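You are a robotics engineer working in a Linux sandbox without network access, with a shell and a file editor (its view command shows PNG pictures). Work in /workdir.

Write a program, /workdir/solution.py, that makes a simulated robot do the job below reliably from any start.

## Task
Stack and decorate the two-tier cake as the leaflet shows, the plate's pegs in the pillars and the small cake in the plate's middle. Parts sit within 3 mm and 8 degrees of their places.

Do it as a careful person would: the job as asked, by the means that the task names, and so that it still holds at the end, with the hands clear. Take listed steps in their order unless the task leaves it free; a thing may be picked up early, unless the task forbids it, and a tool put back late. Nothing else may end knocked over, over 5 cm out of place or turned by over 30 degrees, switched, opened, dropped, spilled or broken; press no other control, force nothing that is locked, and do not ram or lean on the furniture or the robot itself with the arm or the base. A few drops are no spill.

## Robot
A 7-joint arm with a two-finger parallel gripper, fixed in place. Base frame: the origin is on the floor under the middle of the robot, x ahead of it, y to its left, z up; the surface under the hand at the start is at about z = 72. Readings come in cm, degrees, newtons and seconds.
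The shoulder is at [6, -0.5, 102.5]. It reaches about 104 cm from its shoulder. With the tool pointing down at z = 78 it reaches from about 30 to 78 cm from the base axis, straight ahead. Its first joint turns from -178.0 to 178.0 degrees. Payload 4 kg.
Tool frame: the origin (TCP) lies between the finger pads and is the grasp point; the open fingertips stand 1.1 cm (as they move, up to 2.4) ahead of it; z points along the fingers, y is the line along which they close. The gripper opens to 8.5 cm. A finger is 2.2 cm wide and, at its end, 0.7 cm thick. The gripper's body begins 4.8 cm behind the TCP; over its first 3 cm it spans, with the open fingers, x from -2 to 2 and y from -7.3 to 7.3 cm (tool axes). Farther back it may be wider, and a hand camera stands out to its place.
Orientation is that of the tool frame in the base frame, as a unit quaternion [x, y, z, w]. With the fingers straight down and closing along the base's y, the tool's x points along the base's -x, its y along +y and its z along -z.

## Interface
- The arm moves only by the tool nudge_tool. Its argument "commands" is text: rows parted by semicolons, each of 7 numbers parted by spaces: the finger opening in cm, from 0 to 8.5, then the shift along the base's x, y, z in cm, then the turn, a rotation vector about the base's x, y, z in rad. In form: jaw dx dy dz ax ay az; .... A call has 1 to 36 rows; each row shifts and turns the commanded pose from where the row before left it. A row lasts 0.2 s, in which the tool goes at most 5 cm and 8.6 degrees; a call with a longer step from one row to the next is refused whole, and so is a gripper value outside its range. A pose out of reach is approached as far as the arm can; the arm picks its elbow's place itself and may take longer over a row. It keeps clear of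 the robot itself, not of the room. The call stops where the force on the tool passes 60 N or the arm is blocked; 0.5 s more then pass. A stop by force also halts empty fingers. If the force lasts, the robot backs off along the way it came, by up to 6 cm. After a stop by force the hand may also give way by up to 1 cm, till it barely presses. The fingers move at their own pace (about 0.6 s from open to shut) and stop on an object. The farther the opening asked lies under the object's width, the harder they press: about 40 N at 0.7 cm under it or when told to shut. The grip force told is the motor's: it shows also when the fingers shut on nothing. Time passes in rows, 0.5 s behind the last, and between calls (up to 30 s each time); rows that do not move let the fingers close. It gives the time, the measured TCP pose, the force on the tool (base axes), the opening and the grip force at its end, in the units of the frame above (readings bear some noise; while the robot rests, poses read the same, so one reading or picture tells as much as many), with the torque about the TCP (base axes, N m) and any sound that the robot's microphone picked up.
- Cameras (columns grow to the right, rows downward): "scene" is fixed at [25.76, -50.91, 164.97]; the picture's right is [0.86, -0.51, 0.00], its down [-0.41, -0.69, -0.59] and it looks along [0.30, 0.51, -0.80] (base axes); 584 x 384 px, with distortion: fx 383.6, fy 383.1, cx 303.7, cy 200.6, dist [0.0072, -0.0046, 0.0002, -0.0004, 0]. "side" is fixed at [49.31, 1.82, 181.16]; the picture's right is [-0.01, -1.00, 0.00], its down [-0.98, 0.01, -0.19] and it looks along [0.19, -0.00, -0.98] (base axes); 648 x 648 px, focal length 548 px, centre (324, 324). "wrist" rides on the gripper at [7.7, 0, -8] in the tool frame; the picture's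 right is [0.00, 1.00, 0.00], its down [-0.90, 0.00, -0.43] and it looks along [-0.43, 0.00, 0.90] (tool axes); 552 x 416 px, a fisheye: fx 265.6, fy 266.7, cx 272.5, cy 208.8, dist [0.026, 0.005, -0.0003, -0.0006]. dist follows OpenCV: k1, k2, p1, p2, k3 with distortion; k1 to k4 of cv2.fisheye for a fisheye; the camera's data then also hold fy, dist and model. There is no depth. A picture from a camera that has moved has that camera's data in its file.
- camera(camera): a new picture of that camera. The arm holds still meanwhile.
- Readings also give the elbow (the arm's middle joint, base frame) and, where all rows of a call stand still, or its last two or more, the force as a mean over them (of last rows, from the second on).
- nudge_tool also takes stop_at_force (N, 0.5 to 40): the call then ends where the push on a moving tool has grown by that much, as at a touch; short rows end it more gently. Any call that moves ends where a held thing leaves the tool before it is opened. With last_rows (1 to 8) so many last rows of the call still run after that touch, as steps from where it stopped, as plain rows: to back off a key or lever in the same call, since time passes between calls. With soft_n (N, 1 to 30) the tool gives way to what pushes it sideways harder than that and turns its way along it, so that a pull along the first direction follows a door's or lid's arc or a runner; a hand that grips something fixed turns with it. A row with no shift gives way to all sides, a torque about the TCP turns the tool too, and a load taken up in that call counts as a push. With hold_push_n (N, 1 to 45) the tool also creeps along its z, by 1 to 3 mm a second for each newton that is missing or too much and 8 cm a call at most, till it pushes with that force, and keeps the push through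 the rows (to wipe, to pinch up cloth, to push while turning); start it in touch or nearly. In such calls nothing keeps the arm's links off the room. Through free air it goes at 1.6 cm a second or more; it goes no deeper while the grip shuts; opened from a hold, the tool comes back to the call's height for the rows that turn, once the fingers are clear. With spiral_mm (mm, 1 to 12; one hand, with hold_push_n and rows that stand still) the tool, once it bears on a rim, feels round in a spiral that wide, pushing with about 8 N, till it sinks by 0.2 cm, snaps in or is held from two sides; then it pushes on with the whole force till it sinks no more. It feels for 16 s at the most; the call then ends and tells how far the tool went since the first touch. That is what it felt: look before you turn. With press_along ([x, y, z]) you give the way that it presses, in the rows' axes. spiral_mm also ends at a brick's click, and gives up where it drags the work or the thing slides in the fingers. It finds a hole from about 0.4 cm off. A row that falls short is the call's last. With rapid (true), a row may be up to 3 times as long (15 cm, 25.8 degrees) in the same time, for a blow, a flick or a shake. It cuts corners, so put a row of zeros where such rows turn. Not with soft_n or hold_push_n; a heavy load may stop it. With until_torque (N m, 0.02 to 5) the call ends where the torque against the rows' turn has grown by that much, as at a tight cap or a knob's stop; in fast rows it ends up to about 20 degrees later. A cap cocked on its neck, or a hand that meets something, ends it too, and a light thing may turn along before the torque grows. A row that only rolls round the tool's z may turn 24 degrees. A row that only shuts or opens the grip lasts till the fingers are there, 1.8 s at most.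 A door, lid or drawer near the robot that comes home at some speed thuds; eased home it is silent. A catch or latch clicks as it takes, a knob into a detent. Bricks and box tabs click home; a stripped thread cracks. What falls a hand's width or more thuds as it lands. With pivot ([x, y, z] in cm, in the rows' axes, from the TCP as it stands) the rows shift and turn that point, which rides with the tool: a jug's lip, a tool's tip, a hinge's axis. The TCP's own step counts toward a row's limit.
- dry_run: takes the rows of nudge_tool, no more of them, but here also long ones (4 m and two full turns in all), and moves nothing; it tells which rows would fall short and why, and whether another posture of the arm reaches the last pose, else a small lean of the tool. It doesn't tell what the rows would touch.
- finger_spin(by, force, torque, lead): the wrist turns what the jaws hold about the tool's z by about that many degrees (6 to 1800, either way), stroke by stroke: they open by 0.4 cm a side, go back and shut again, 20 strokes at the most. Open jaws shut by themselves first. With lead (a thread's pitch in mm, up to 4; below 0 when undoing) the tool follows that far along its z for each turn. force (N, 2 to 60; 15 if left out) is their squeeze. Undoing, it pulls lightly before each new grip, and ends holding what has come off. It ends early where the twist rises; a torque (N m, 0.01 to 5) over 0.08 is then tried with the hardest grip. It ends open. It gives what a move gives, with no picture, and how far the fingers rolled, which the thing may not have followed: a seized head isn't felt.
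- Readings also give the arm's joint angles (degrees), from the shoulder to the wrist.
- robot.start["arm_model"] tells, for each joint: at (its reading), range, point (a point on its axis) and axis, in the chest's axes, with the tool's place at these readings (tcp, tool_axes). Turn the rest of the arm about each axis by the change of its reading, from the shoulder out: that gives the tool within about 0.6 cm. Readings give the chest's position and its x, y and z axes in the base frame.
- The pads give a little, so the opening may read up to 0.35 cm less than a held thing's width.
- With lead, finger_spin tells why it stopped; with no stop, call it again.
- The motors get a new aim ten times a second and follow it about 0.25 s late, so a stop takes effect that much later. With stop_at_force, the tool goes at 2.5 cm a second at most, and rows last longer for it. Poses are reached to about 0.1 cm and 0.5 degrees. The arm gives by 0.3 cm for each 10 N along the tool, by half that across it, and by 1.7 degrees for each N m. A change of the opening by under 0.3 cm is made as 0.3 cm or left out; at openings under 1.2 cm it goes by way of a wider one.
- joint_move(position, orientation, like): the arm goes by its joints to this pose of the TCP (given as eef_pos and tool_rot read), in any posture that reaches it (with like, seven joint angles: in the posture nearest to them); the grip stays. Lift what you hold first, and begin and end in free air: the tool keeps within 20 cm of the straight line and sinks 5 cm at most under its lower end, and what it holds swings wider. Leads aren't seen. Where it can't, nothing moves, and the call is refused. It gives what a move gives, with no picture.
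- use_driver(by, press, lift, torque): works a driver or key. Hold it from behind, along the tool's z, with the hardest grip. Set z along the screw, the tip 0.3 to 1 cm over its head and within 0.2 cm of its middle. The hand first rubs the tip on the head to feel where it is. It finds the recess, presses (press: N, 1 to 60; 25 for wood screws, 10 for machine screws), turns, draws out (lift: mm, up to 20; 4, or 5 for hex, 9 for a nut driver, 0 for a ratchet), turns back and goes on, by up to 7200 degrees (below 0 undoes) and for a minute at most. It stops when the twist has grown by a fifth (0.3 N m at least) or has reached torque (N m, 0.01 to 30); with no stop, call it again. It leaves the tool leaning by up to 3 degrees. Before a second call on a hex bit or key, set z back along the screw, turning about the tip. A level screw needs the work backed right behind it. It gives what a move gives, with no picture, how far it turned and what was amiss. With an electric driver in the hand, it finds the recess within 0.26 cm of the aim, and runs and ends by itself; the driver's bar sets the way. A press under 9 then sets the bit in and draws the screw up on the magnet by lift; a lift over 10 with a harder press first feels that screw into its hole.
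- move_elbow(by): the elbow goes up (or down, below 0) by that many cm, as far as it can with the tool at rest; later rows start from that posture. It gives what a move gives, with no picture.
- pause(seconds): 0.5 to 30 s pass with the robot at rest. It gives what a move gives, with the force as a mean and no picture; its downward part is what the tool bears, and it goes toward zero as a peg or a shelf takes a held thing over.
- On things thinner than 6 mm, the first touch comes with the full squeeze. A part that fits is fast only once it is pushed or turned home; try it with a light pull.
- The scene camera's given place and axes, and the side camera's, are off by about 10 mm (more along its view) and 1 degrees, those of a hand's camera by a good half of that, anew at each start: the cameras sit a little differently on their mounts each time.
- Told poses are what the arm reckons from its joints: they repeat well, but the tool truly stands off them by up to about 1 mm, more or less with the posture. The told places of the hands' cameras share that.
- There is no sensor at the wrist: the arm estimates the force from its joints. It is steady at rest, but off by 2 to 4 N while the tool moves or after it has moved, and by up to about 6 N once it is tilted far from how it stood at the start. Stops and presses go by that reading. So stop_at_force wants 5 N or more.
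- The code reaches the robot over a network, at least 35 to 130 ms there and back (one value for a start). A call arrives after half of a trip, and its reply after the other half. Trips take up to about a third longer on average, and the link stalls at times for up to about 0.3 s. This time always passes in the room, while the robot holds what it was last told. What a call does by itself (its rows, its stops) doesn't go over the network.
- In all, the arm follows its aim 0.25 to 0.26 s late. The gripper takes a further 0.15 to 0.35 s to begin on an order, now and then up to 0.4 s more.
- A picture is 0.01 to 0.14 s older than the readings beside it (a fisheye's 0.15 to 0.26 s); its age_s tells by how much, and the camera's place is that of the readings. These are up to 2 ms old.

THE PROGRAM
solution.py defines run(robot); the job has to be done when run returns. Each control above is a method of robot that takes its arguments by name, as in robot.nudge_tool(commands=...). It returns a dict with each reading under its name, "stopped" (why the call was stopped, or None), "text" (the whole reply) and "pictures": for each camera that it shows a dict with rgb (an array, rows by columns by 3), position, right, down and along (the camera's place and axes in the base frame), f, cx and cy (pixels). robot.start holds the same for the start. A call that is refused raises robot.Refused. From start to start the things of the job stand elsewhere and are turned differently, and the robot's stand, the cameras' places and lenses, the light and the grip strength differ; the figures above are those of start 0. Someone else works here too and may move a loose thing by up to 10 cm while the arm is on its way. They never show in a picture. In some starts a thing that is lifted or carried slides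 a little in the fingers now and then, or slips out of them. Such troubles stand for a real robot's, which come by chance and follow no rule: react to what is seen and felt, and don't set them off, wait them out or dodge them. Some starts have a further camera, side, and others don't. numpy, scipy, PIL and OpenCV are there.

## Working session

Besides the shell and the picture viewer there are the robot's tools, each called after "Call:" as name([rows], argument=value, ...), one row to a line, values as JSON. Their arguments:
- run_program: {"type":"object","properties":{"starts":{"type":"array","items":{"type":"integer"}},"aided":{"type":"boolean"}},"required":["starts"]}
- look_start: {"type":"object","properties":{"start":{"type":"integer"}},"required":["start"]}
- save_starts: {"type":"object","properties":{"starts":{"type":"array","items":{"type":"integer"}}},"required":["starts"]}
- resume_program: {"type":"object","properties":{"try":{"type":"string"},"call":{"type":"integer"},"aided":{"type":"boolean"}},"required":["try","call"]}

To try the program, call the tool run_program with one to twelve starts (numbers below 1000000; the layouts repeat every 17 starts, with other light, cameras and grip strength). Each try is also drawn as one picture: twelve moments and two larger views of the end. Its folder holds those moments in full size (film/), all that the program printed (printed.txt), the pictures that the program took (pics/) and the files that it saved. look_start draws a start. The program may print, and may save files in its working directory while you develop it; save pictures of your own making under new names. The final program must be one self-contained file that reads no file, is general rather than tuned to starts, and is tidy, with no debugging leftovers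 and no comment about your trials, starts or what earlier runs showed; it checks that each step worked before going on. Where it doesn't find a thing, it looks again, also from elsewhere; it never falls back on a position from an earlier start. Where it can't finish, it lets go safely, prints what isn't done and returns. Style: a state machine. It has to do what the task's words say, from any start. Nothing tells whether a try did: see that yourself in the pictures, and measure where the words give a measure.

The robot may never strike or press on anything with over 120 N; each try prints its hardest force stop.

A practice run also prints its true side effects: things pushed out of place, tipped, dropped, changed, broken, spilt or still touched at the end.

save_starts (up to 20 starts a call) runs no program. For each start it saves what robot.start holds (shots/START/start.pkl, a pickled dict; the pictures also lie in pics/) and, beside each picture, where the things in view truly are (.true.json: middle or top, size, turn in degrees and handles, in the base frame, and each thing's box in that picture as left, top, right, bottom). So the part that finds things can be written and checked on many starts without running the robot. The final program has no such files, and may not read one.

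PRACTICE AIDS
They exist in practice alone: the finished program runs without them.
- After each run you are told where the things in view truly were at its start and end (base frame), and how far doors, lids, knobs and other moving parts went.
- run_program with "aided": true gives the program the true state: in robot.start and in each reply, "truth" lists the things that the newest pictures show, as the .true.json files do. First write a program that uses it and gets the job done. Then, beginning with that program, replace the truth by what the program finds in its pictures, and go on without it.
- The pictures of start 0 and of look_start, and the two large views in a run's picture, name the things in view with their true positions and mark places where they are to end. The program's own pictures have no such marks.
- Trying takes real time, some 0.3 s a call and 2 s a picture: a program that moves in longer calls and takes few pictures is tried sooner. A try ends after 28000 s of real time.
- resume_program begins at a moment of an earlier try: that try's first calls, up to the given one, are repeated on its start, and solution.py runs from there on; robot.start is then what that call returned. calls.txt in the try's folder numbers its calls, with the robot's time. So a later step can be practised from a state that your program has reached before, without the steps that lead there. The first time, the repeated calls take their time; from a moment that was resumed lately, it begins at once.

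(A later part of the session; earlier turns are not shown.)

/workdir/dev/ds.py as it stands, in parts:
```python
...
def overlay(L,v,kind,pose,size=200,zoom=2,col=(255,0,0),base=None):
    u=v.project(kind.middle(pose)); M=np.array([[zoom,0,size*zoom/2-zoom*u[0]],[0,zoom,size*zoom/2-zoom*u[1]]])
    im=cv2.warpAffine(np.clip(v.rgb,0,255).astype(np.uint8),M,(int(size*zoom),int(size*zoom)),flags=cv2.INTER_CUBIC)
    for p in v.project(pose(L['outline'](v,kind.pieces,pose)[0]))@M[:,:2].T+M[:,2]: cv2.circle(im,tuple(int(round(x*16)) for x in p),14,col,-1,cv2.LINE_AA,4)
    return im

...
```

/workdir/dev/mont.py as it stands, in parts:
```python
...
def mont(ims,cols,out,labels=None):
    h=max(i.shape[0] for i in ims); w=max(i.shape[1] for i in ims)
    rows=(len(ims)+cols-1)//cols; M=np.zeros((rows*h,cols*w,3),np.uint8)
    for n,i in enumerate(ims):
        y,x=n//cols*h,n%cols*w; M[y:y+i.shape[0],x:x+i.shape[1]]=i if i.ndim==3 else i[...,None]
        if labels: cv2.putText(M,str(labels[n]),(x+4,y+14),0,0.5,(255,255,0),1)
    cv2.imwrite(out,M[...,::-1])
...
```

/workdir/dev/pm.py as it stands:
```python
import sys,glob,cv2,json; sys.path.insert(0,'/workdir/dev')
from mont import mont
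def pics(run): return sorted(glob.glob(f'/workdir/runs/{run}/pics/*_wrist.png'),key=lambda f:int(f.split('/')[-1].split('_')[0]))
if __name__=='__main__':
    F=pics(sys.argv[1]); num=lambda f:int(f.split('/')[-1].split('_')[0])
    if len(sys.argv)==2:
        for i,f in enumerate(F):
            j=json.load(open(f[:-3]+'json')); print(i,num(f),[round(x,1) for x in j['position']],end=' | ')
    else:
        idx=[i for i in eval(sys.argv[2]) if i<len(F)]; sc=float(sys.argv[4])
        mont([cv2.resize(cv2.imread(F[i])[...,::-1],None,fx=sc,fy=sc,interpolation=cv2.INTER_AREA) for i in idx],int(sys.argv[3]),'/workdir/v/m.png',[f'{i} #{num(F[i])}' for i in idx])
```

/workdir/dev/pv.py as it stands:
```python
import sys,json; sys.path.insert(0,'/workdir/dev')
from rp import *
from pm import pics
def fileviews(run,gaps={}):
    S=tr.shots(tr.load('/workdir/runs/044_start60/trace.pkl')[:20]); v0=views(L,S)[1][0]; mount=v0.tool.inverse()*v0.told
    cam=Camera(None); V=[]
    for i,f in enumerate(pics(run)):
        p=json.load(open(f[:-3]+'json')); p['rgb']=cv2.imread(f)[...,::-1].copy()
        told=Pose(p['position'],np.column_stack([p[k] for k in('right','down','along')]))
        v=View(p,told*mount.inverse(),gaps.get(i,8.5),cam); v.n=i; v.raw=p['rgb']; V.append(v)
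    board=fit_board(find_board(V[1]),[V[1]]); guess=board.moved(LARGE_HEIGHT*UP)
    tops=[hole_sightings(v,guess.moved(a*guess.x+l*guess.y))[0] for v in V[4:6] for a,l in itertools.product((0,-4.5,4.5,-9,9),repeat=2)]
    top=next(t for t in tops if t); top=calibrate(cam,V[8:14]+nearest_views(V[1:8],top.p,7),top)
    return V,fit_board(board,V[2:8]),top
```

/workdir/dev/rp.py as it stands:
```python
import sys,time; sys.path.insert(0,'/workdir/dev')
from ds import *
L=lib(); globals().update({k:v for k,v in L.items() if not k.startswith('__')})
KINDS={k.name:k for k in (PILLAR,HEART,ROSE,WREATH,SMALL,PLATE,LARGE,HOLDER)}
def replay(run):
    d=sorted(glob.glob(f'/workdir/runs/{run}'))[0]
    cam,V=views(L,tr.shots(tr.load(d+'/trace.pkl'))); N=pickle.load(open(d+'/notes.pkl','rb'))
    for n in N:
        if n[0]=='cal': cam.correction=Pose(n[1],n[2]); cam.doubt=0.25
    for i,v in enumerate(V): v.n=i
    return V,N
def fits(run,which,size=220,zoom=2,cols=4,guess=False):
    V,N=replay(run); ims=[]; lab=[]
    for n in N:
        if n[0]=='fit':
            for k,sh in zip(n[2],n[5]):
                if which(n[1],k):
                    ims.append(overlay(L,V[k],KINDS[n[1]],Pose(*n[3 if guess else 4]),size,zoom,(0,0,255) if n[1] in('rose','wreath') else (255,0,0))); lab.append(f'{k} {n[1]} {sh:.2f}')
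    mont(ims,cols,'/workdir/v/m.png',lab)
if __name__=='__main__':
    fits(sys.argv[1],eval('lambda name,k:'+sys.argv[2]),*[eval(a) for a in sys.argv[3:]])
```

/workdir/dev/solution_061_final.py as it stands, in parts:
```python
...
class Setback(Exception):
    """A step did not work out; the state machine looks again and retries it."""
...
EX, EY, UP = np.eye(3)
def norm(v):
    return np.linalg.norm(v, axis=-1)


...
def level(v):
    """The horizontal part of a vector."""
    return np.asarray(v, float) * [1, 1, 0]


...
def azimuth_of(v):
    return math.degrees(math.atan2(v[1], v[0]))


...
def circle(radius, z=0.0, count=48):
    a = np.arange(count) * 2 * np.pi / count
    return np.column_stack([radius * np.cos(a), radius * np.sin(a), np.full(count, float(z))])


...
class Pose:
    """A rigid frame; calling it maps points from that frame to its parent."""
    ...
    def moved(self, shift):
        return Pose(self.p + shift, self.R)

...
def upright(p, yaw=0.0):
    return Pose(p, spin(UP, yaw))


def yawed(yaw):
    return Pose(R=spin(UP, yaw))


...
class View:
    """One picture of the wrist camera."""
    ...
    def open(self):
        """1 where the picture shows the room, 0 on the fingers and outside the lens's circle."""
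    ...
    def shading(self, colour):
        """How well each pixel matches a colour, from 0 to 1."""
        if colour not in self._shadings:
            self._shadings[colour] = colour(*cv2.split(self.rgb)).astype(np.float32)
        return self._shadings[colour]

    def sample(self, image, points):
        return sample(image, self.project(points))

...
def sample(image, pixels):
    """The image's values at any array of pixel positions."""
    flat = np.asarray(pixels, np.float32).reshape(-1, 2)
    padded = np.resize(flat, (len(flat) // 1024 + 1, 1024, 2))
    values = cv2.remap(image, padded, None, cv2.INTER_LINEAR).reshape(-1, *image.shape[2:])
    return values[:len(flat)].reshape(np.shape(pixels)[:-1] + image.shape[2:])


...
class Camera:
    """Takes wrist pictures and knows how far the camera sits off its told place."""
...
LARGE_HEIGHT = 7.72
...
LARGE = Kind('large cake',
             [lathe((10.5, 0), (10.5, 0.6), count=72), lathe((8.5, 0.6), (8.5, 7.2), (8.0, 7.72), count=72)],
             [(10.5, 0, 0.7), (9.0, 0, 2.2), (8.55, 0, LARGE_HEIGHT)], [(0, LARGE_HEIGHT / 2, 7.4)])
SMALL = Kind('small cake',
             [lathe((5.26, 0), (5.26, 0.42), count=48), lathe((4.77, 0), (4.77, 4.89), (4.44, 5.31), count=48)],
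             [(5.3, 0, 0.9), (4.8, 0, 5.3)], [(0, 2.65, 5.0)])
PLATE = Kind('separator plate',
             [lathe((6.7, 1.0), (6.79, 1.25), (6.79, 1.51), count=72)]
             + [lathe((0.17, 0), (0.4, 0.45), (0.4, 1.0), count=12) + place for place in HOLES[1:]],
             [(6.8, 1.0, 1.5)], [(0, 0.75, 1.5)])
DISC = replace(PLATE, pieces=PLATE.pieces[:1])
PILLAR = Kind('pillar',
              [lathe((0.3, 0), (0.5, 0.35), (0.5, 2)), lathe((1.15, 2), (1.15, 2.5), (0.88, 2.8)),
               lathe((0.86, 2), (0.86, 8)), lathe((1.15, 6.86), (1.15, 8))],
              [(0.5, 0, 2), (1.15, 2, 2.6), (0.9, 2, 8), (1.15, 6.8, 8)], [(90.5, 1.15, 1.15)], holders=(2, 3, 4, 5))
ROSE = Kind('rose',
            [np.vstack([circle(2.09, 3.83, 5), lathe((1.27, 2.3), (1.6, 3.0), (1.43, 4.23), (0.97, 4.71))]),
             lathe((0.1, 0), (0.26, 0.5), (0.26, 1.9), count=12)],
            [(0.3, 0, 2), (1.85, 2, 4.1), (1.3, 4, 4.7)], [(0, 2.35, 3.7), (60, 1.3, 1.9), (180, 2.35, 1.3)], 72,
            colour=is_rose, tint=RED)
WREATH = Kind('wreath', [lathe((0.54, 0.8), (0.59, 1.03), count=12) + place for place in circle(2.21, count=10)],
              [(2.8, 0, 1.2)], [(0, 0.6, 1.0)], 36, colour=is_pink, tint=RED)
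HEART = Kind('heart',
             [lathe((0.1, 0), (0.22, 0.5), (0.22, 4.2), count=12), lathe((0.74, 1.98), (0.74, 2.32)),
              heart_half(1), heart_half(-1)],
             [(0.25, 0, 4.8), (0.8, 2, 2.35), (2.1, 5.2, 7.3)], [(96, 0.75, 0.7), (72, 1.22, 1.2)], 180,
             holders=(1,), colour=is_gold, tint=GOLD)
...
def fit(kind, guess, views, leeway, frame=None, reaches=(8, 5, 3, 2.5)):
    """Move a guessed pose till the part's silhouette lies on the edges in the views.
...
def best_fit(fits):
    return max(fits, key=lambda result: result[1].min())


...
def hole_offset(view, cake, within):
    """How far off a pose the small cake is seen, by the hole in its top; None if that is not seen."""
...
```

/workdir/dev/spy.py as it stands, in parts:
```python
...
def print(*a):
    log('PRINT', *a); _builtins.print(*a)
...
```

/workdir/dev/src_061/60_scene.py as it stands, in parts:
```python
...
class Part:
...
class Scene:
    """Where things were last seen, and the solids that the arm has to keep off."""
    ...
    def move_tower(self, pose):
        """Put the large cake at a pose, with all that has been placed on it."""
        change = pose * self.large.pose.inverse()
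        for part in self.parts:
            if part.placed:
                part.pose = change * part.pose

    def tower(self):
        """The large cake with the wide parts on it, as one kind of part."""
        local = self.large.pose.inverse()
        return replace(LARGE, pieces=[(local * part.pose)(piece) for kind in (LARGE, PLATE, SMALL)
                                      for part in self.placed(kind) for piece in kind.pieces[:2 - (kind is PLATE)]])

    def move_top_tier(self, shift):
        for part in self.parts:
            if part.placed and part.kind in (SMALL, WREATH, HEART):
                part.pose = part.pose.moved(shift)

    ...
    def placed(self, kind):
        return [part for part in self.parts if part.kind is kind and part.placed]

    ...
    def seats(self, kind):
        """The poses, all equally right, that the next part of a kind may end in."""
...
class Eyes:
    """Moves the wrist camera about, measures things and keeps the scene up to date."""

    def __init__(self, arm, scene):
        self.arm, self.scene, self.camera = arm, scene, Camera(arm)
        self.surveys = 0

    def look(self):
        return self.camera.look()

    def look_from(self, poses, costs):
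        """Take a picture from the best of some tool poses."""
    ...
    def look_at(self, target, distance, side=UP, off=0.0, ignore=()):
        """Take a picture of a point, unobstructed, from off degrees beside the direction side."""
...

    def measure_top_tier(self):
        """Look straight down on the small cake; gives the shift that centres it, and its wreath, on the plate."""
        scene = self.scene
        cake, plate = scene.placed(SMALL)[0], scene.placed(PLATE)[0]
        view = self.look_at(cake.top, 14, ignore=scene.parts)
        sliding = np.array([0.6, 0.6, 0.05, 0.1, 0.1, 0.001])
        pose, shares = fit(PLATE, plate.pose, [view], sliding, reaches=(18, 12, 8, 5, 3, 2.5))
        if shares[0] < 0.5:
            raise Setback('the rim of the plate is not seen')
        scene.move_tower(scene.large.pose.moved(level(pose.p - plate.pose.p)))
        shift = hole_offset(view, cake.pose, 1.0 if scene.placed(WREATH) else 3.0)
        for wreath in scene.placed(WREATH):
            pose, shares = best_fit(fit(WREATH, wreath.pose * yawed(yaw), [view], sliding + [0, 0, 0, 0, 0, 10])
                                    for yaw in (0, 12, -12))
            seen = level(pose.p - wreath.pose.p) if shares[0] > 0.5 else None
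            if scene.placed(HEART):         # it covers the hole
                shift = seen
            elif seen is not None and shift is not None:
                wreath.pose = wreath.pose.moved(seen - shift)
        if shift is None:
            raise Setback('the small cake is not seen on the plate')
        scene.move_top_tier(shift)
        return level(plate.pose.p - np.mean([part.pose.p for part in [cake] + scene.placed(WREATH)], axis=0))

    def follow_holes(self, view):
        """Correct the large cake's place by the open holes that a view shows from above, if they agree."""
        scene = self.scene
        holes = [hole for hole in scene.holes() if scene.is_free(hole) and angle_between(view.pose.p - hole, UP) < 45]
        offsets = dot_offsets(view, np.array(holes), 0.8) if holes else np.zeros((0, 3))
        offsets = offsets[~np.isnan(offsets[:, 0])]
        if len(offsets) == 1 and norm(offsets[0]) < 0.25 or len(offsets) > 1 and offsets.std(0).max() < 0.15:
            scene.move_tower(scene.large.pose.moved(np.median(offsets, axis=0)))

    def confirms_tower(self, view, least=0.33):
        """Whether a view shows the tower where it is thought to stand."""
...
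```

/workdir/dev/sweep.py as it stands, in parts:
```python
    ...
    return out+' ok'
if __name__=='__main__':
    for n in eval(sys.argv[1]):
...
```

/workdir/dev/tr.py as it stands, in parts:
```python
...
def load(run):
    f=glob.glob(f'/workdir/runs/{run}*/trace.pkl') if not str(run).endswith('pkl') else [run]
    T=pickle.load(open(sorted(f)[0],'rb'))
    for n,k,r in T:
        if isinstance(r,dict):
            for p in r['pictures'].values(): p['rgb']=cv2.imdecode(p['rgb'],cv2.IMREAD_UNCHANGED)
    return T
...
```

View /workdir/v/m.png

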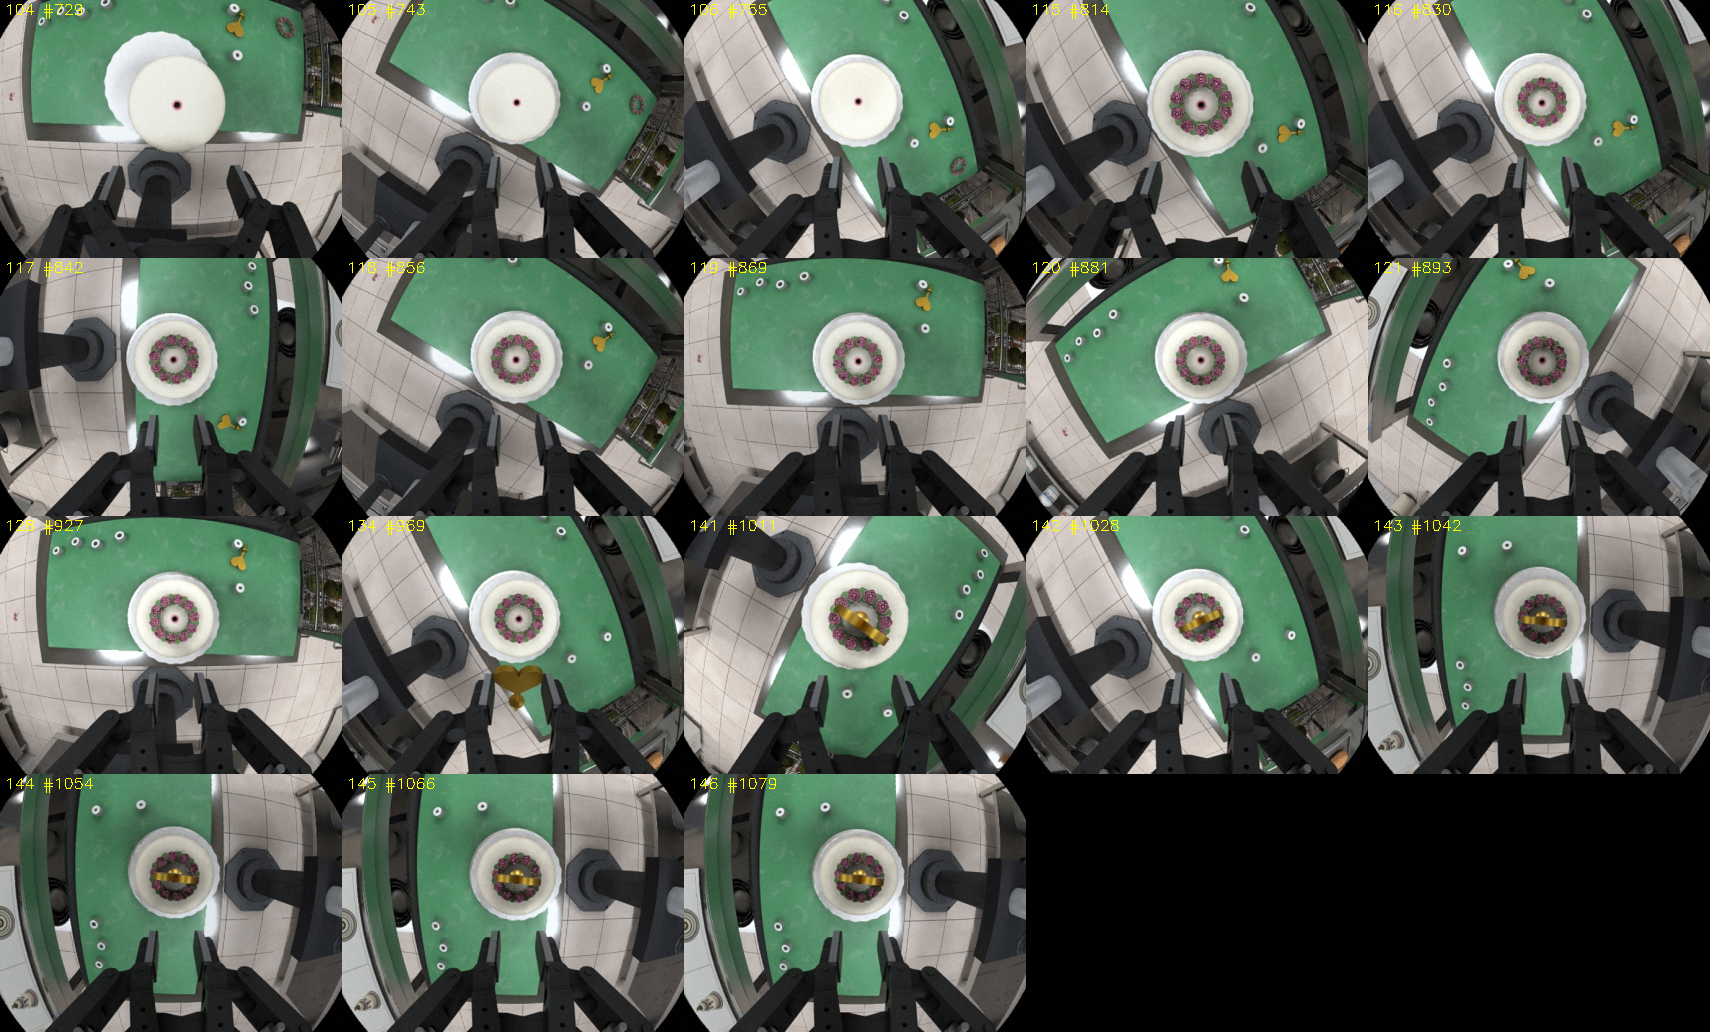

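```bash
cd /workdir && cat src/30_camera.py && grep -n "def hole_offset" -A14 src/*.py; ls runs/044_start60/; ls runs/*/trace.pkl | tail -3; ls -d runs/06*/pics
```

```text
# ---------------------------------------------------------------------- the camera

BOARD_COLOUR = np.array([92, 140, 98], np.float32)


class View:
    """One picture of the wrist camera."""

    def __init__(self, picture, tool, gap, camera):
        self.rgb = camera.balanced(cv2.GaussianBlur(picture['rgb'].astype(np.float32), (0, 0), 0.5))
        self.told = Pose(picture['position'], np.column_stack([picture[k] for k in ('right', 'down', 'along')]))
        self.focal = np.array([picture['f'], picture['fy']])
        self.centre = np.array([picture['cx'], picture['cy']])
        self.distortion = np.array(picture['dist'], float)
        self.tool, self.gap, self.camera = tool, gap, camera
        self._open, self._shadings = None, {}

    @property
    def pose(self):
        return self.told * self.camera.correction

    def project(self, points):
        pose = self.pose
        q = (np.asarray(points, float) - pose.p) @ pose.R
        radius = np.hypot(q[..., 0], q[..., 1]) + 1e-9
        angle = np.minimum(np.arctan2(radius, q[..., 2]), 1.8)
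        angle = angle * (1 + angle ** 2 * np.polyval(self.distortion[::-1], angle ** 2))
        return q[..., :2] * (angle / radius)[..., None] * self.focal + self.centre

    @property
    def open(self):
        """1 where the picture shows the room, 0 on the fingers and outside the lens's circle."""
        if self._open is None or self._open[0] is not self.camera.correction:
            rows, columns = np.indices(self.rgb.shape[:2])
            mask = (np.hypot(columns - self.centre[0], rows - self.centre[1]) < 1.08 * self.focal[0]).astype(np.float32)
            balls = finger_balls(self.gap)
            centres = self.tool(balls[:, :3])
            radii = self.focal[0] * (balls[:, 3] + self.camera.doubt) / norm(centres - self.pose.p)
            for pixel, radius in zip(self.project(centres), radii):
                cv2.circle(mask, tuple(int(value) for value in pixel), int(radius), 0, -1)
            self._open = self.camera.correction, mask
        return self._open[1]

    def shading(self, colour):
        """How well each pixel matches a colour, from 0 to 1."""
        if colour not in self._shadings:
            self._shadings[colour] = colour(*cv2.split(self.rgb)).astype(np.float32)
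        return self._shadings[colour]

    def sample(self, image, points):
        return sample(image, self.project(points))

    def shows(self, points):
        return self.sample(self.open, points) > 0.99


def sample(image, pixels):
    """The image's values at any array of pixel positions."""
    flat = np.asarray(pixels, np.float32).reshape(-1, 2)
    padded = np.resize(flat, (len(flat) // 1024 + 1, 1024, 2))
    values = cv2.remap(image, padded, None, cv2.INTER_LINEAR).reshape(-1, *image.shape[2:])
    return values[:len(flat)].reshape(np.shape(pixels)[:-1] + image.shape[2:])


def grid(pose, half_x, half_y, step):
    """Points of a pose's xy plane, in rows and columns."""
    x, y = (step * np.arange(-round(half / step), round(half / step) + 1) for half in (half_x, half_y))
    return pose.p + x[:, None, None] * pose.x + y[None, :, None] * pose.y


class Camera:
    """Takes wrist pictures and knows how far the camera sits off its told place."""

    def __init__(self, arm):
        self.arm = arm
        self.correction = Pose()
        self.doubt = 0.8
        self.gain = np.ones(3, np.float32)

    def balanced(self, rgb):
        """The picture scaled so that the green board has its standard colour."""
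        board = rgb[(rgb[..., 1] > 1.15 * rgb[..., 0]) & (rgb[..., 1] > 1.1 * rgb[..., 2]) & (rgb[..., 1] > 70)]
        if len(board) > 8000:
            self.gain = BOARD_COLOUR / np.median(board, axis=0)
        return rgb * self.gain

    def look(self):
        self.arm.rest()
        picture = self.arm.robot.camera(camera='wrist')['pictures']['wrist']
        return View(picture, self.arm.pose, self.arm.gap, self)


def viewpoint(target, distance, azimuth, lean, sight=10.0):
    """The tool pose that shows a target from a distance, the camera on the tool's side at that azimuth.

    The tool leans by so many degrees towards the camera's side; the target lies sight degrees
    off the tool's z, seen from the camera.
    """
    R = axes(heading(azimuth, 90 - lean), heading(azimuth, -lean))
    seen = CAMERA_SEAT + distance * np.array([-math.sin(math.radians(sight)), 0, math.cos(math.radians(sight))])
    return Pose(target - R @ seen, R)
src/58_calibration.py:72:def hole_offset(view, cake, within):
src/58_calibration.py-73-    """How far off a pose the small cake is seen, by the hole in its top; None if that is not seen."""
src/58_calibration.py-74-    for marks in (pink_rings, dark_dots):       # glare may wash the rim out
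src/58_calibration.py-75-        offset = dot_offsets(view, cake([(SMALL.height + 0.1) * UP]), within, marks)[0]
src/58_calibration.py-76-        if not np.isnan(offset[0]):
src/58_calibration.py-77-            return offset
src/58_calibration.py-78-    return None
calls.txt
film.png
log.txt
notes.pkl
printed.txt
solution.py
trace.pkl
runs/051_start101/trace.pkl
runs/052_start102/trace.pkl
runs/054_start102/trace.pkl
runs/063_start133/pics
runs/064_start133/pics
runs/065_start137/pics
runs/065_start138/pics
runs/065_start139/pics
runs/065_start140/pics
runs/065_start141/pics
runs/065_start142/pics
runs/065_start143/pics
```

```bash
cd /workdir && cat > /tmp/top.py <<'E'
import sys; sys.path.insert(0,'/workdir/dev')
from pv import *
V,board,top=fileviews('065_start141')
print(top.p,azimuth_of(top.x),V[0].camera.correction.p)
sl=np.array([0.6,0.6,0.05,0.1,0.1,0.001]); ims=[];lab=[]
z=top.p[2]+6-1
plate=upright((59.45,-5.95,z),174)
for i in [106,115,116,117,118,119,120,121,128,134,141,142,143,144,145,146]:
    v=V[i]; v.gap=3 if i not in (115,134,141) else 5.4
    pose,sh=fit(PLATE,plate,[v],sl,reaches=(18,12,8,5,3,2.5))
    cake=Pose(plate(1.5*UP)); off=hole_offset(v,cake,1.0)
    wp,ws=best_fit(fit(WREATH,Pose(level(v.pose.p)+cake(5.3*UP)*UP)*yawed(y),[v],sl+[0,0,0,0,0,10]) for y in (0,12,-12))
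    print(i,'plate',pose.p[:2].round(2),sh.round(2),'hole',None if off is None else (cake.p+off)[:2].round(2),'wreath',wp.p[:2].round(2),ws.round(2))
    ims.append(overlay(L,v,DISC,pose,200,2,(255,0,0))); lab.append(f'{i} {sh[0]:.2f}')
mont(ims,4,'/workdir/v/m.png',lab)
E
python3 /tmp/top.py
```

```text
[59.16 -5.94 80.74] -5.399825558110109 [-0.56 -0.74 -1.23]
106 plate [59.49 -5.3 ] [0.66] hole [59.6 -5.3] wreath [59.5  -3.82] [0.01]
115 plate [59.49 -5.65] [0.98] hole [59.58 -5.33] wreath [59.43 -3.94] [0.22]
116 plate [59.46 -5.34] [0.62] hole [59.42 -5.71] wreath [59.3  -4.29] [0.24]
117 plate [59.3  -5.32] [0.69] hole [59.43 -5.22] wreath [58.54 -4.15] [0.27]
118 plate [59.58 -5.3 ] [0.65] hole [59.33 -5.27] wreath [60.   -4.02] [0.3]
119 plate [59.8  -5.44] [0.67] hole [59.68 -5.29] wreath [60.9  -4.63] [0.26]
120 plate [59.91 -5.64] [0.67] hole [59.83 -5.48] wreath [61.18 -5.65] [0.26]
121 plate [59.84 -5.92] [0.73] hole [59.94 -5.66] wreath [60.87 -6.52] [0.19]
128 plate [59.87 -5.52] [0.65] hole [59.91 -5.64] wreath [61.14 -4.96] [0.23]
134 plate [59.54 -5.23] [0.66] hole [59.91 -5.66] wreath [59.73 -4.22] [0.23]
141 plate [59.53 -5.7 ] [0.97] hole None wreath [59.14 -4.99] [0.15]
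142 plate [59.41 -5.5 ] [0.8] hole None wreath [59.19 -4.79] [0.21]
143 plate [59.6  -5.95] [0.74] hole [59.28 -5.84] wreath [60.32 -6.37] [0.19]
144 plate [59.63 -6.09] [0.8] hole None wreath [60.24 -6.74] [0.16]
145 plate [59.68 -6.2 ] [0.65] hole None wreath [59.83 -7.32] [0.24]
146 plate [59.73 -6.3 ] [0.62] hole None wreath [60.29 -7.1 ] [0.18]
```

View /workdir/v/m.png

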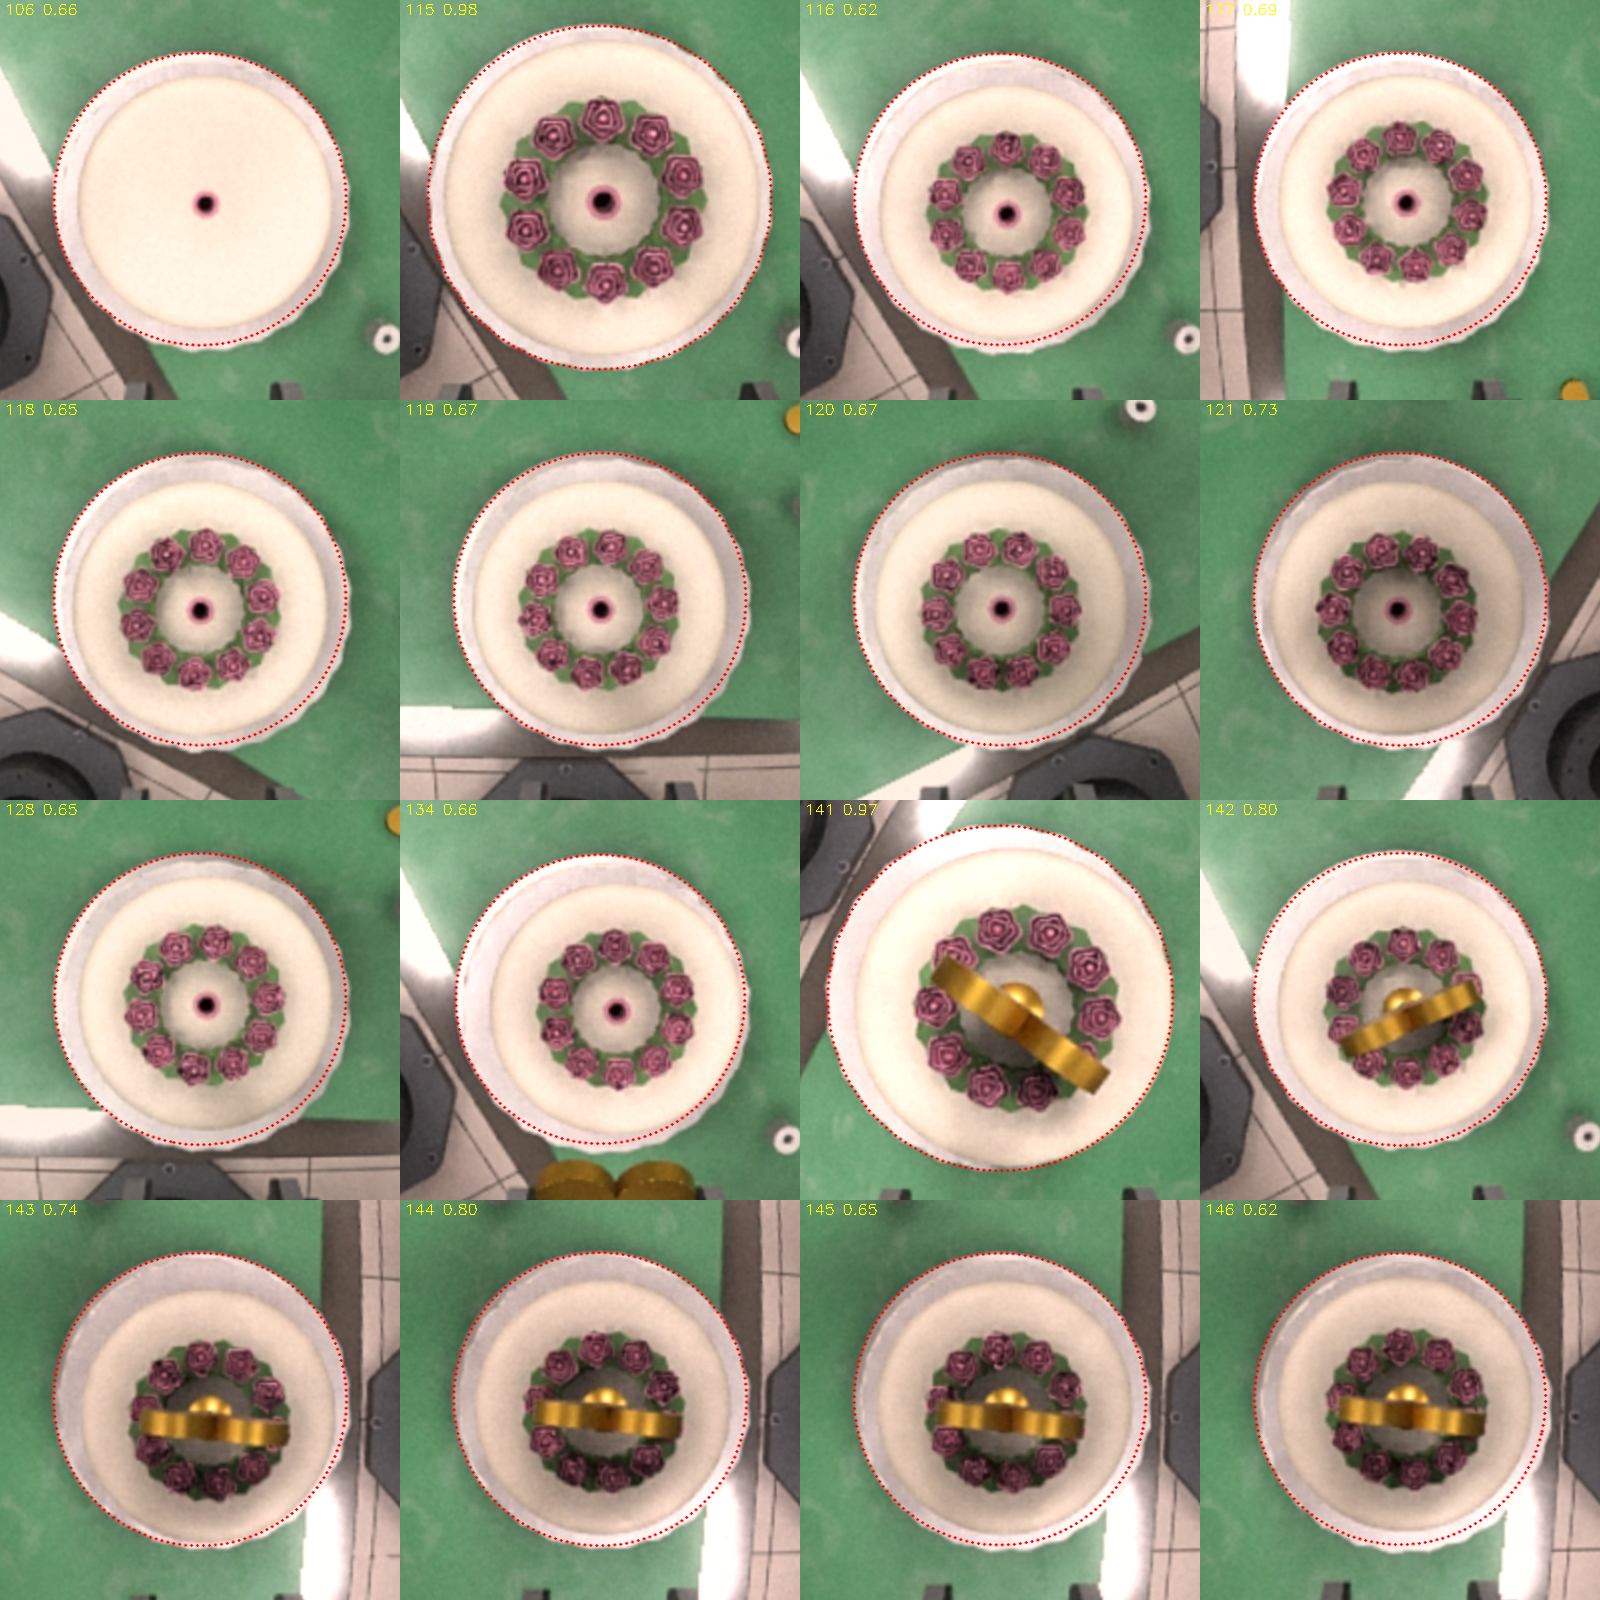

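```bash
cd /workdir && python3 - <<'E'
p='src/60_scene.py'; s=open(p).read()
a=s.index("    def measure_top_tier("); b=s.index("    def follow_holes(")
open('/workdir/dev/old_top.txt','w').write(s[a:b])
s=s[:a]+'''    def measure_top_tier(self):
        """Look straight down on the small cake; gives the shift that centres it, and its wreath, on the plate.

        Both cakes may show beyond the plate's rim, so the outline of the whole tower is fitted.
        """
        scene = self.scene
        cake, plate = scene.placed(SMALL)[0], scene.placed(PLATE)[0]
        view = self.look_at(cake.top, 14, ignore=scene.parts)
        self._follow_top_tier(view)
        for reaches in ((18, 12, 8, 5), (5, 3, 2.5), (3, 2.5)):
            pose, shares = fit(scene.tower(), scene.large.pose, [view], self.SLIDING, reaches=reaches)
            shift = level(pose.p - scene.large.pose.p)
            scene.move_tower(scene.large.pose.moved(shift))
            scene.move_top_tier(-shift)
        if shares[0] < 0.6:
            raise Setback('the rim of the plate is not seen')
        return level(plate.pose.p - np.mean([part.pose.p for part in [cake] + scene.placed(WREATH)], axis=0))

    def _follow_top_tier(self, view):
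        scene = self.scene
        shift = hole_offset(view, scene.placed(SMALL)[0].pose, 1.0 if scene.placed(WREATH) else 3.0)
        for wreath in scene.placed(WREATH):
            pose, shares = best_fit(fit(WREATH, wreath.pose * yawed(yaw), [view], self.SLIDING + [0, 0, 0, 0, 0, 10])
                                    for yaw in (0, 12, -12))
            seen = level(pose.p - wreath.pose.p) if shares[0] > 0.5 else None
            if scene.placed(HEART):         # it covers the hole
                shift = seen
            elif seen is not None and shift is not None:
                wreath.pose = wreath.pose.moved(seen - shift)
        if shift is None:
            raise Setback('the small cake is not seen on the plate')
        scene.move_top_tier(shift)

'''+s[b:]
s=s.replace('''    """Moves the wrist camera about, measures things and keeps the scene up to date."""
''','''    """Moves the wrist camera about, measures things and keeps the scene up to date."""
    SLIDING = np.array([0.6, 0.6, 0.05, 0.1, 0.1, 0.001])   # the leeway of a thing that stays level
''')
open(p,'w').write(s)
E
cat > dev/toptest.py <<'E'
import sys,textwrap; sys.path.insert(0,'/workdir/dev')
from pv import *
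RUNS={'063_start133':((52.3,-7.5),(52.3,-7.5),(52.4,-7.4)),'064_start133':((52.2,-7.6),(52.3,-7.5),(52.3,-7.5)),
'065_start137':((51.6,-5.0),(51.6,-5.0),(51.8,-4.9)),'065_start138':((45.5,1.4),(45.6,1.5),(45.5,1.5)),'065_start139':((52.7,-7.3),(52.8,-7.4),(52.8,-7.5)),
'065_start140':((65.1,2.4),(65.2,2.3),(65.3,2.3)),'065_start141':((59.5,-5.9),(59.4,-6.0),(59.7,-6.4)),'065_start142':((46.7,-14.2),(46.6,-14.3),(46.5,-14.2)),'065_start143':((60.1,1.5),(60.1,1.4),(60.0,1.3))}
def tops(run):
    f=f'/workdir/dev/top_{run}.pkl'
    if not os.path.exists(f):
        V,board,top=fileviews(run); c=np.array([*RUNS[run][1],92.4]); F=pics(run); out=[]
        for v in V[40:]:
            d=v.told.p-c; s=v.tool.R@np.array([-math.sin(math.radians(14)),0,math.cos(math.radians(14))])
            if norm(d[:2])<3.6 and 13<d[2]<24 and s[2]<-0.999:
                p=json.load(open(F[v.n][:-3]+'json')); p['rgb']=v.raw; out.append((v.n,p,v.tool.p,v.tool.R))
        cam=V[0].camera; pickle.dump((out,cam.correction.p,cam.correction.R,top.p[2],azimuth_of(top.x)),open(f,'wb'))
    out,p,R,z,yaw=pickle.load(open(f,'rb')); cam=Camera(None); cam.correction=Pose(p,R); cam.doubt=.25; V=[]
    for n,pic,tp,tR in out: v=View(pic,Pose(tp,tR),3,cam); v.n=n; V.append(v)
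    return V,z,yaw
def setup(run,v,z,yaw,err=np.zeros(3),err2=np.zeros(3)):
    sc=Scene(); sc.large=Part(LARGE,upright((*RUNS[run][0],z-LARGE_HEIGHT),yaw),True); sc.parts=[sc.large]
    for k in (ROSE,PILLAR,PILLAR,PILLAR,PILLAR,PLATE,SMALL): sc.parts.append(Part(k,sc.seats(k)[0],True))
    cake=sc.parts[-1]; sc.move_top_tier(level(v.told.p-cake.pose.p))
    if not hasattr(v,'w'):
        v.w=best_fit(fit(WREATH,Pose(cake.top+s)*yawed(y),[v],Eyes.SLIDING+[0,0,0,0,0,10]) for y in (0,12,-12) for s in (0*EX,*circle(.4,0,4)))
        v.h=v.sample(v.shading(is_gold),cake.top+circle(.5,.3,20)).mean()>.7 and v.sample(v.rgb,cake.top+circle(.5,.3,20))[:,2].mean()<110
    if v.w[1][0]>.5:
        sc.parts.append(Part(WREATH,Pose(cake.top,v.w[0].R),True))
        if v.h: sc.parts.append(Part(HEART,sc.seats(HEART)[0],True))
    sc.move_tower(sc.large.pose.moved(err)); sc.move_top_tier(err2)
    e=Eyes(None,sc); e.look_at=lambda *a,**k:v; return sc,e
ns=dict(L); exec(textwrap.dedent(open('/workdir/dev/old_top.txt').read()),L,ns); old=ns['measure_top_tier']
SH=[0]; _f=L['fit']
def f(kind,*a,**k):
    r=_f(kind,*a,**k)
    if kind is not WREATH: SH[0]=r[1][0]
    return r
L['fit']=f
if __name__=='__main__':
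  for run in RUNS:
    V,z,yaw=tops(run); print(run,'true plate',RUNS[run][1],'miss',np.subtract(*RUNS[run][1:]).round(1))
    for v in V:
        s=f'  {v.n:3d} z {v.pose.p[2]:.1f}'
        for m in (old,Eyes.measure_top_tier):
            sc,e=setup(run,v,z,yaw)
            try: r=m(e); s+=' | plate %.2f %.2f miss %5.2f %5.2f sh %.2f'%(*sc.placed(PLATE)[0].pose.p[:2],*r[:2],SH[0])
            except Setback as x: s+=f' | {x}'
        print(s,len(sc.parts)-8)
E
python3 dev/toptest.py
```

```text
063_start133 true plate (52.3, -7.5) miss [-0.1 -0.1]
   99 z 106.6 | plate 52.40 -7.47 miss -0.03 -0.19 sh 1.00 | plate 52.40 -7.47 miss -0.02 -0.19 sh 1.00 0
  106 z 106.5 | plate 52.40 -7.44 miss -0.01 -0.20 sh 1.00 | plate 52.40 -7.44 miss -0.01 -0.19 sh 1.00 0
  107 z 110.5 | plate 52.39 -7.56 miss -0.01 -0.07 sh 1.00 | plate 52.43 -7.55 miss  0.03 -0.05 sh 0.96 0
  116 z 106.5 | plate 52.40 -7.56 miss  0.02 -0.05 sh 1.00 | plate 52.40 -7.56 miss  0.01 -0.05 sh 1.00 1
  127 z 106.6 | plate 52.37 -7.52 miss  0.03 -0.02 sh 1.00 | plate 52.37 -7.52 miss  0.03 -0.02 sh 1.00 2
064_start133 true plate (52.3, -7.5) miss [0. 0.]
  102 z 106.7 | plate 52.39 -7.53 miss -0.36 -0.49 sh 0.84 | plate 52.35 -7.58 miss -0.40 -0.54 sh 0.98 0
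  109 z 106.6 | plate 52.40 -7.57 miss -0.39 -0.53 sh 0.77 | plate 52.36 -7.62 miss -0.42 -0.59 sh 0.98 0
  110 z 110.6 | plate 52.32 -7.67 miss -0.05  0.09 sh 1.00 | plate 52.36 -7.69 miss -0.02  0.06 sh 0.98 0
  121 z 106.6 | plate 52.30 -7.69 miss -0.04  0.07 sh 1.00 | plate 52.30 -7.69 miss -0.04  0.06 sh 1.00 1
  130 z 110.5 | plate 52.33 -7.62 miss -0.05  0.04 sh 1.00 | plate 52.29 -7.66 miss -0.09 -0.00 sh 0.98 1
  137 z 106.6 | plate 52.31 -7.52 miss -0.05  0.06 sh 1.00 | plate 52.31 -7.52 miss -0.04  0.06 sh 1.00 2
065_start137 true plate (51.6, -5.0) miss [-0.2 -0.1]
   84 z 107.1 | plate 51.81 -4.83 miss -0.60 -0.19 sh 1.00 | plate 51.76 -4.84 miss -0.64 -0.20 sh 0.99 0
   91 z 107.0 | plate 51.80 -4.80 miss -0.59 -0.16 sh 1.00 | plate 51.76 -4.81 miss -0.63 -0.18 sh 0.98 0
   92 z 111.0 | plate 51.68 -4.88 miss -0.05 -0.01 sh 1.00 | plate 51.71 -4.87 miss -0.02 -0.00 sh 0.98 0
  101 z 107.0 | plate 51.61 -4.88 miss -0.10 -0.04 sh 1.00 | plate 51.61 -4.88 miss -0.10 -0.04 sh 1.00 1
  112 z 111.0 | plate 51.68 -4.88 miss -0.06 -0.05 sh 1.00 | plate 51.71 -4.90 miss -0.03 -0.06 sh 0.98 1
  123 z 107.1 | plate 51.68 -4.88 miss -0.08 -0.06 sh 1.00 | plate 51.68 -4.88 miss -0.08 -0.06 sh 1.00 2
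065_start138 true plate (45.6, 1.5) miss [0.1 0. ]
  131 z 105.2 | plate 45.61 1.54 miss  0.25 -0.39 sh 0.99 | plate 45.62 1.51 miss  0.26 -0.41 sh 0.95 0
  138 z 105.1 | plate 45.61 1.54 miss  0.25 -0.39 sh 1.00 | plate 45.63 1.50 miss  0.26 -0.42 sh 0.95 0
  139 z 109.1 | plate 45.62 1.46 miss  0.10 -0.05 sh 1.00 | plate 45.62 1.46 miss  0.10 -0.05 sh 1.00 0
  140 z 109.1 | plate 45.64 1.45 miss  0.06 -0.03 sh 1.00 | plate 45.64 1.45 miss  0.06 -0.03 sh 1.00 0
  149 z 105.1 | plate 45.64 1.43 miss  0.03 -0.00 sh 1.00 | plate 45.64 1.43 miss  0.03 -0.01 sh 1.00 1
  160 z 109.0 | plate 45.64 1.45 miss  0.03 -0.01 sh 1.00 | plate 45.64 1.45 miss  0.03 -0.01 sh 1.00 1
  169 z 109.2 | plate 45.63 1.45 miss  0.03 -0.01 sh 1.00 | plate 45.63 1.45 miss  0.03 -0.01 sh 1.00 1
  176 z 105.2 | plate 45.61 1.45 miss  0.01  0.03 sh 0.99 | plate 45.61 1.45 miss  0.01  0.02 sh 0.97 2
065_start139 true plate (52.8, -7.4) miss [0.  0.1]
  103 z 105.0 | plate 52.80 -7.29 miss -0.07 -0.19 sh 1.00 | plate 52.80 -7.29 miss -0.07 -0.19 sh 1.00 0
  110 z 105.1 | plate 52.81 -7.27 miss -0.05 -0.17 sh 1.00 | plate 52.80 -7.28 miss -0.05 -0.19 sh 0.99 0
  111 z 109.0 | plate 52.76 -7.41 miss -0.05 -0.13 sh 1.00 | plate 52.76 -7.41 miss -0.05 -0.13 sh 1.00 0
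  112 z 109.0 | plate 52.76 -7.43 miss -0.04  0.20 sh 1.00 | plate 52.76 -7.43 miss -0.04  0.20 sh 1.00 0
  113 z 109.0 | plate 52.79 -7.36 miss  0.02  0.08 sh 1.00 | plate 52.79 -7.36 miss  0.02  0.09 sh 1.00 0
  122 z 105.0 | plate 52.78 -7.37 miss  0.01  0.11 sh 1.00 | plate 52.78 -7.37 miss  0.02  0.10 sh 0.98 1
  133 z 105.0 | plate 52.78 -7.39 miss  0.00  0.17 sh 1.00 | plate 52.78 -7.40 miss  0.00  0.16 sh 0.99 2
065_start140 true plate (65.2, 2.3) miss [-0.1  0. ]
   86 z 107.1 | plate 65.23 2.43 miss -0.10 -0.15 sh 1.00 | plate 65.23 2.43 miss -0.10 -0.15 sh 1.00 0
   93 z 107.1 | plate 65.23 2.43 miss -0.11 -0.14 sh 1.00 | plate 65.23 2.43 miss -0.11 -0.15 sh 1.00 0
   94 z 111.1 | plate 65.13 2.30 miss -0.07 -0.02 sh 1.00 | plate 65.14 2.28 miss -0.06 -0.04 sh 0.97 0
  103 z 107.1 | plate 65.15 2.29 miss -0.03 -0.04 sh 1.00 | plate 65.15 2.29 miss -0.03 -0.04 sh 1.00 1
  114 z 111.1 | plate 65.12 2.31 miss -0.09 -0.03 sh 1.00 | plate 65.10 2.30 miss -0.10 -0.03 sh 0.97 1
  125 z 107.1 | plate 65.21 2.29 miss -0.09 -0.02 sh 1.00 | plate 65.21 2.29 miss -0.09 -0.02 sh 1.00 2
065_start141 true plate (59.4, -6.0) miss [-0.3  0.4]
   97 z 107.6 | plate 59.38 -5.85 miss  2.29  2.35 sh 0.60 | plate 59.41 -5.84 miss  2.32  2.36 sh 0.91 0
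  104 z 107.7 | plate 59.34 -5.87 miss  2.27  2.35 sh 0.59 | plate 59.38 -5.86 miss  2.31  2.36 sh 0.85 0
  105 z 111.6 | plate 59.55 -5.53 miss  0.19  0.30 sh 0.91 | plate 59.49 -5.67 miss  0.13  0.17 sh 0.98 0
  106 z 111.6 | plate 59.49 -5.29 miss -0.10  0.01 sh 0.65 | plate 59.48 -5.62 miss -0.12 -0.32 sh 0.97 0
  115 z 107.7 | plate 59.49 -5.65 miss -0.11 -0.35 sh 0.98 | plate 59.49 -5.64 miss -0.11 -0.34 sh 0.98 1
  116 z 111.7 | plate 59.46 -5.34 miss  0.02  0.34 sh 0.62 | plate 59.45 -5.71 miss  0.02 -0.04 sh 0.98 1
  117 z 111.6 | plate 59.30 -5.32 miss -0.14 -0.14 sh 0.68 | plate 59.44 -5.65 miss -0.00 -0.47 sh 0.97 1
  118 z 111.6 | plate 59.58 -5.29 miss  0.24 -0.06 sh 0.65 | plate 59.46 -5.66 miss  0.12 -0.43 sh 0.99 1
  119 z 111.6 | plate 59.81 -5.43 miss  0.12 -0.19 sh 0.67 | plate 59.53 -5.67 miss -0.15 -0.43 sh 0.97 1
  120 z 111.6 | plate 59.91 -5.64 miss  0.07 -0.20 sh 0.67 | plate 59.54 -5.74 miss -0.30 -0.30 sh 0.96 1
  121 z 111.6 | plate 59.84 -5.92 miss -0.10 -0.30 sh 0.75 | plate 59.56 -5.80 miss -0.38 -0.18 sh 0.94 1
  128 z 111.6 | plate 59.87 -5.52 miss -0.05  0.08 sh 0.65 | plate 59.53 -5.72 miss -0.38 -0.11 sh 0.95 1
  134 z 111.8 | plate 59.54 -5.23 miss -0.38  0.38 sh 0.66 | plate 59.49 -5.69 miss -0.43 -0.07 sh 0.98 1
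  141 z 107.6 | plate 59.53 -5.71 miss -0.34 -0.21 sh 0.97 | plate 59.52 -5.71 miss -0.36 -0.21 sh 0.97 2
  142 z 111.6 | plate 59.41 -5.49 miss  0.00  0.12 sh 0.80 | plate 59.41 -5.67 miss  0.00 -0.06 sh 0.98 2
  143 z 111.6 | plate 59.60 -5.95 miss  0.21 -0.60 sh 0.73 | plate 59.46 -5.79 miss  0.07 -0.44 sh 0.93 2
  144 z 111.6 | plate 59.63 -6.09 miss -0.01 -0.24 sh 0.80 | plate 59.48 -5.88 miss -0.16 -0.03 sh 0.96 2
  145 z 111.6 | plate 59.68 -6.20 miss  0.06 -0.21 sh 0.66 | plate 59.47 -5.86 miss -0.16  0.13 sh 0.93 2
  146 z 111.6 | plate 59.73 -6.30 miss  0.08 -0.08 sh 0.62 | plate 59.47 -5.87 miss -0.18  0.34 sh 0.94 2
065_start142 true plate (46.6, -14.3) miss [ 0.1 -0.1]
   69 z 106.6 | the rim of the plate is not seen | the small cake is not seen on the plate 0
   73 z 106.6 | the rim of the plate is not seen | the small cake is not seen on the plate 0
   85 z 106.6 | the rim of the plate is not seen | the rim of the plate is not seen 0
  126 z 106.3 | plate 46.76 -14.12 miss -0.40 -0.50 sh 0.72 | plate 46.71 -14.16 miss -0.45 -0.54 sh 0.98 0
  133 z 106.4 | plate 46.77 -14.09 miss -0.37 -0.48 sh 0.89 | plate 46.73 -14.13 miss -0.42 -0.52 sh 1.00 0
  134 z 110.3 | plate 46.58 -14.16 miss -0.10 -0.07 sh 1.00 | plate 46.55 -14.12 miss -0.13 -0.02 sh 0.99 0
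  135 z 110.3 | plate 46.52 -14.19 miss  0.07  0.03 sh 1.00 | plate 46.50 -14.16 miss  0.05  0.05 sh 0.99 0
  144 z 106.4 | plate 46.59 -14.24 miss  0.09 -0.04 sh 1.00 | plate 46.59 -14.24 miss  0.08 -0.04 sh 1.00 1
  155 z 106.4 | plate 46.56 -14.26 miss  0.09 -0.06 sh 1.00 | plate 46.56 -14.26 miss  0.09 -0.06 sh 1.00 2
065_start143 true plate (60.1, 1.4) miss [0.1 0.1]
   98 z 106.4 | plate 60.25 1.43 miss -0.31 -0.15 sh 1.00 | plate 60.24 1.43 miss -0.31 -0.15 sh 0.99 0
  105 z 106.4 | plate 60.26 1.44 miss -0.29 -0.15 sh 1.00 | plate 60.24 1.43 miss -0.31 -0.15 sh 0.98 0
  106 z 110.4 | plate 60.06 1.42 miss -0.07 -0.04 sh 1.00 | plate 60.01 1.42 miss -0.13 -0.03 sh 0.99 0
  115 z 106.4 | plate 60.09 1.39 miss -0.10 -0.11 sh 1.00 | plate 60.09 1.39 miss -0.10 -0.11 sh 1.00 1
  116 z 110.3 | plate 60.06 1.38 miss  0.07  0.05 sh 1.00 | plate 60.02 1.37 miss  0.03  0.04 sh 0.99 1
  127 z 106.4 | plate 60.07 1.37 miss  0.05 -0.02 sh 1.00 | plate 60.07 1.37 miss  0.05 -0.02 sh 1.00 2
```

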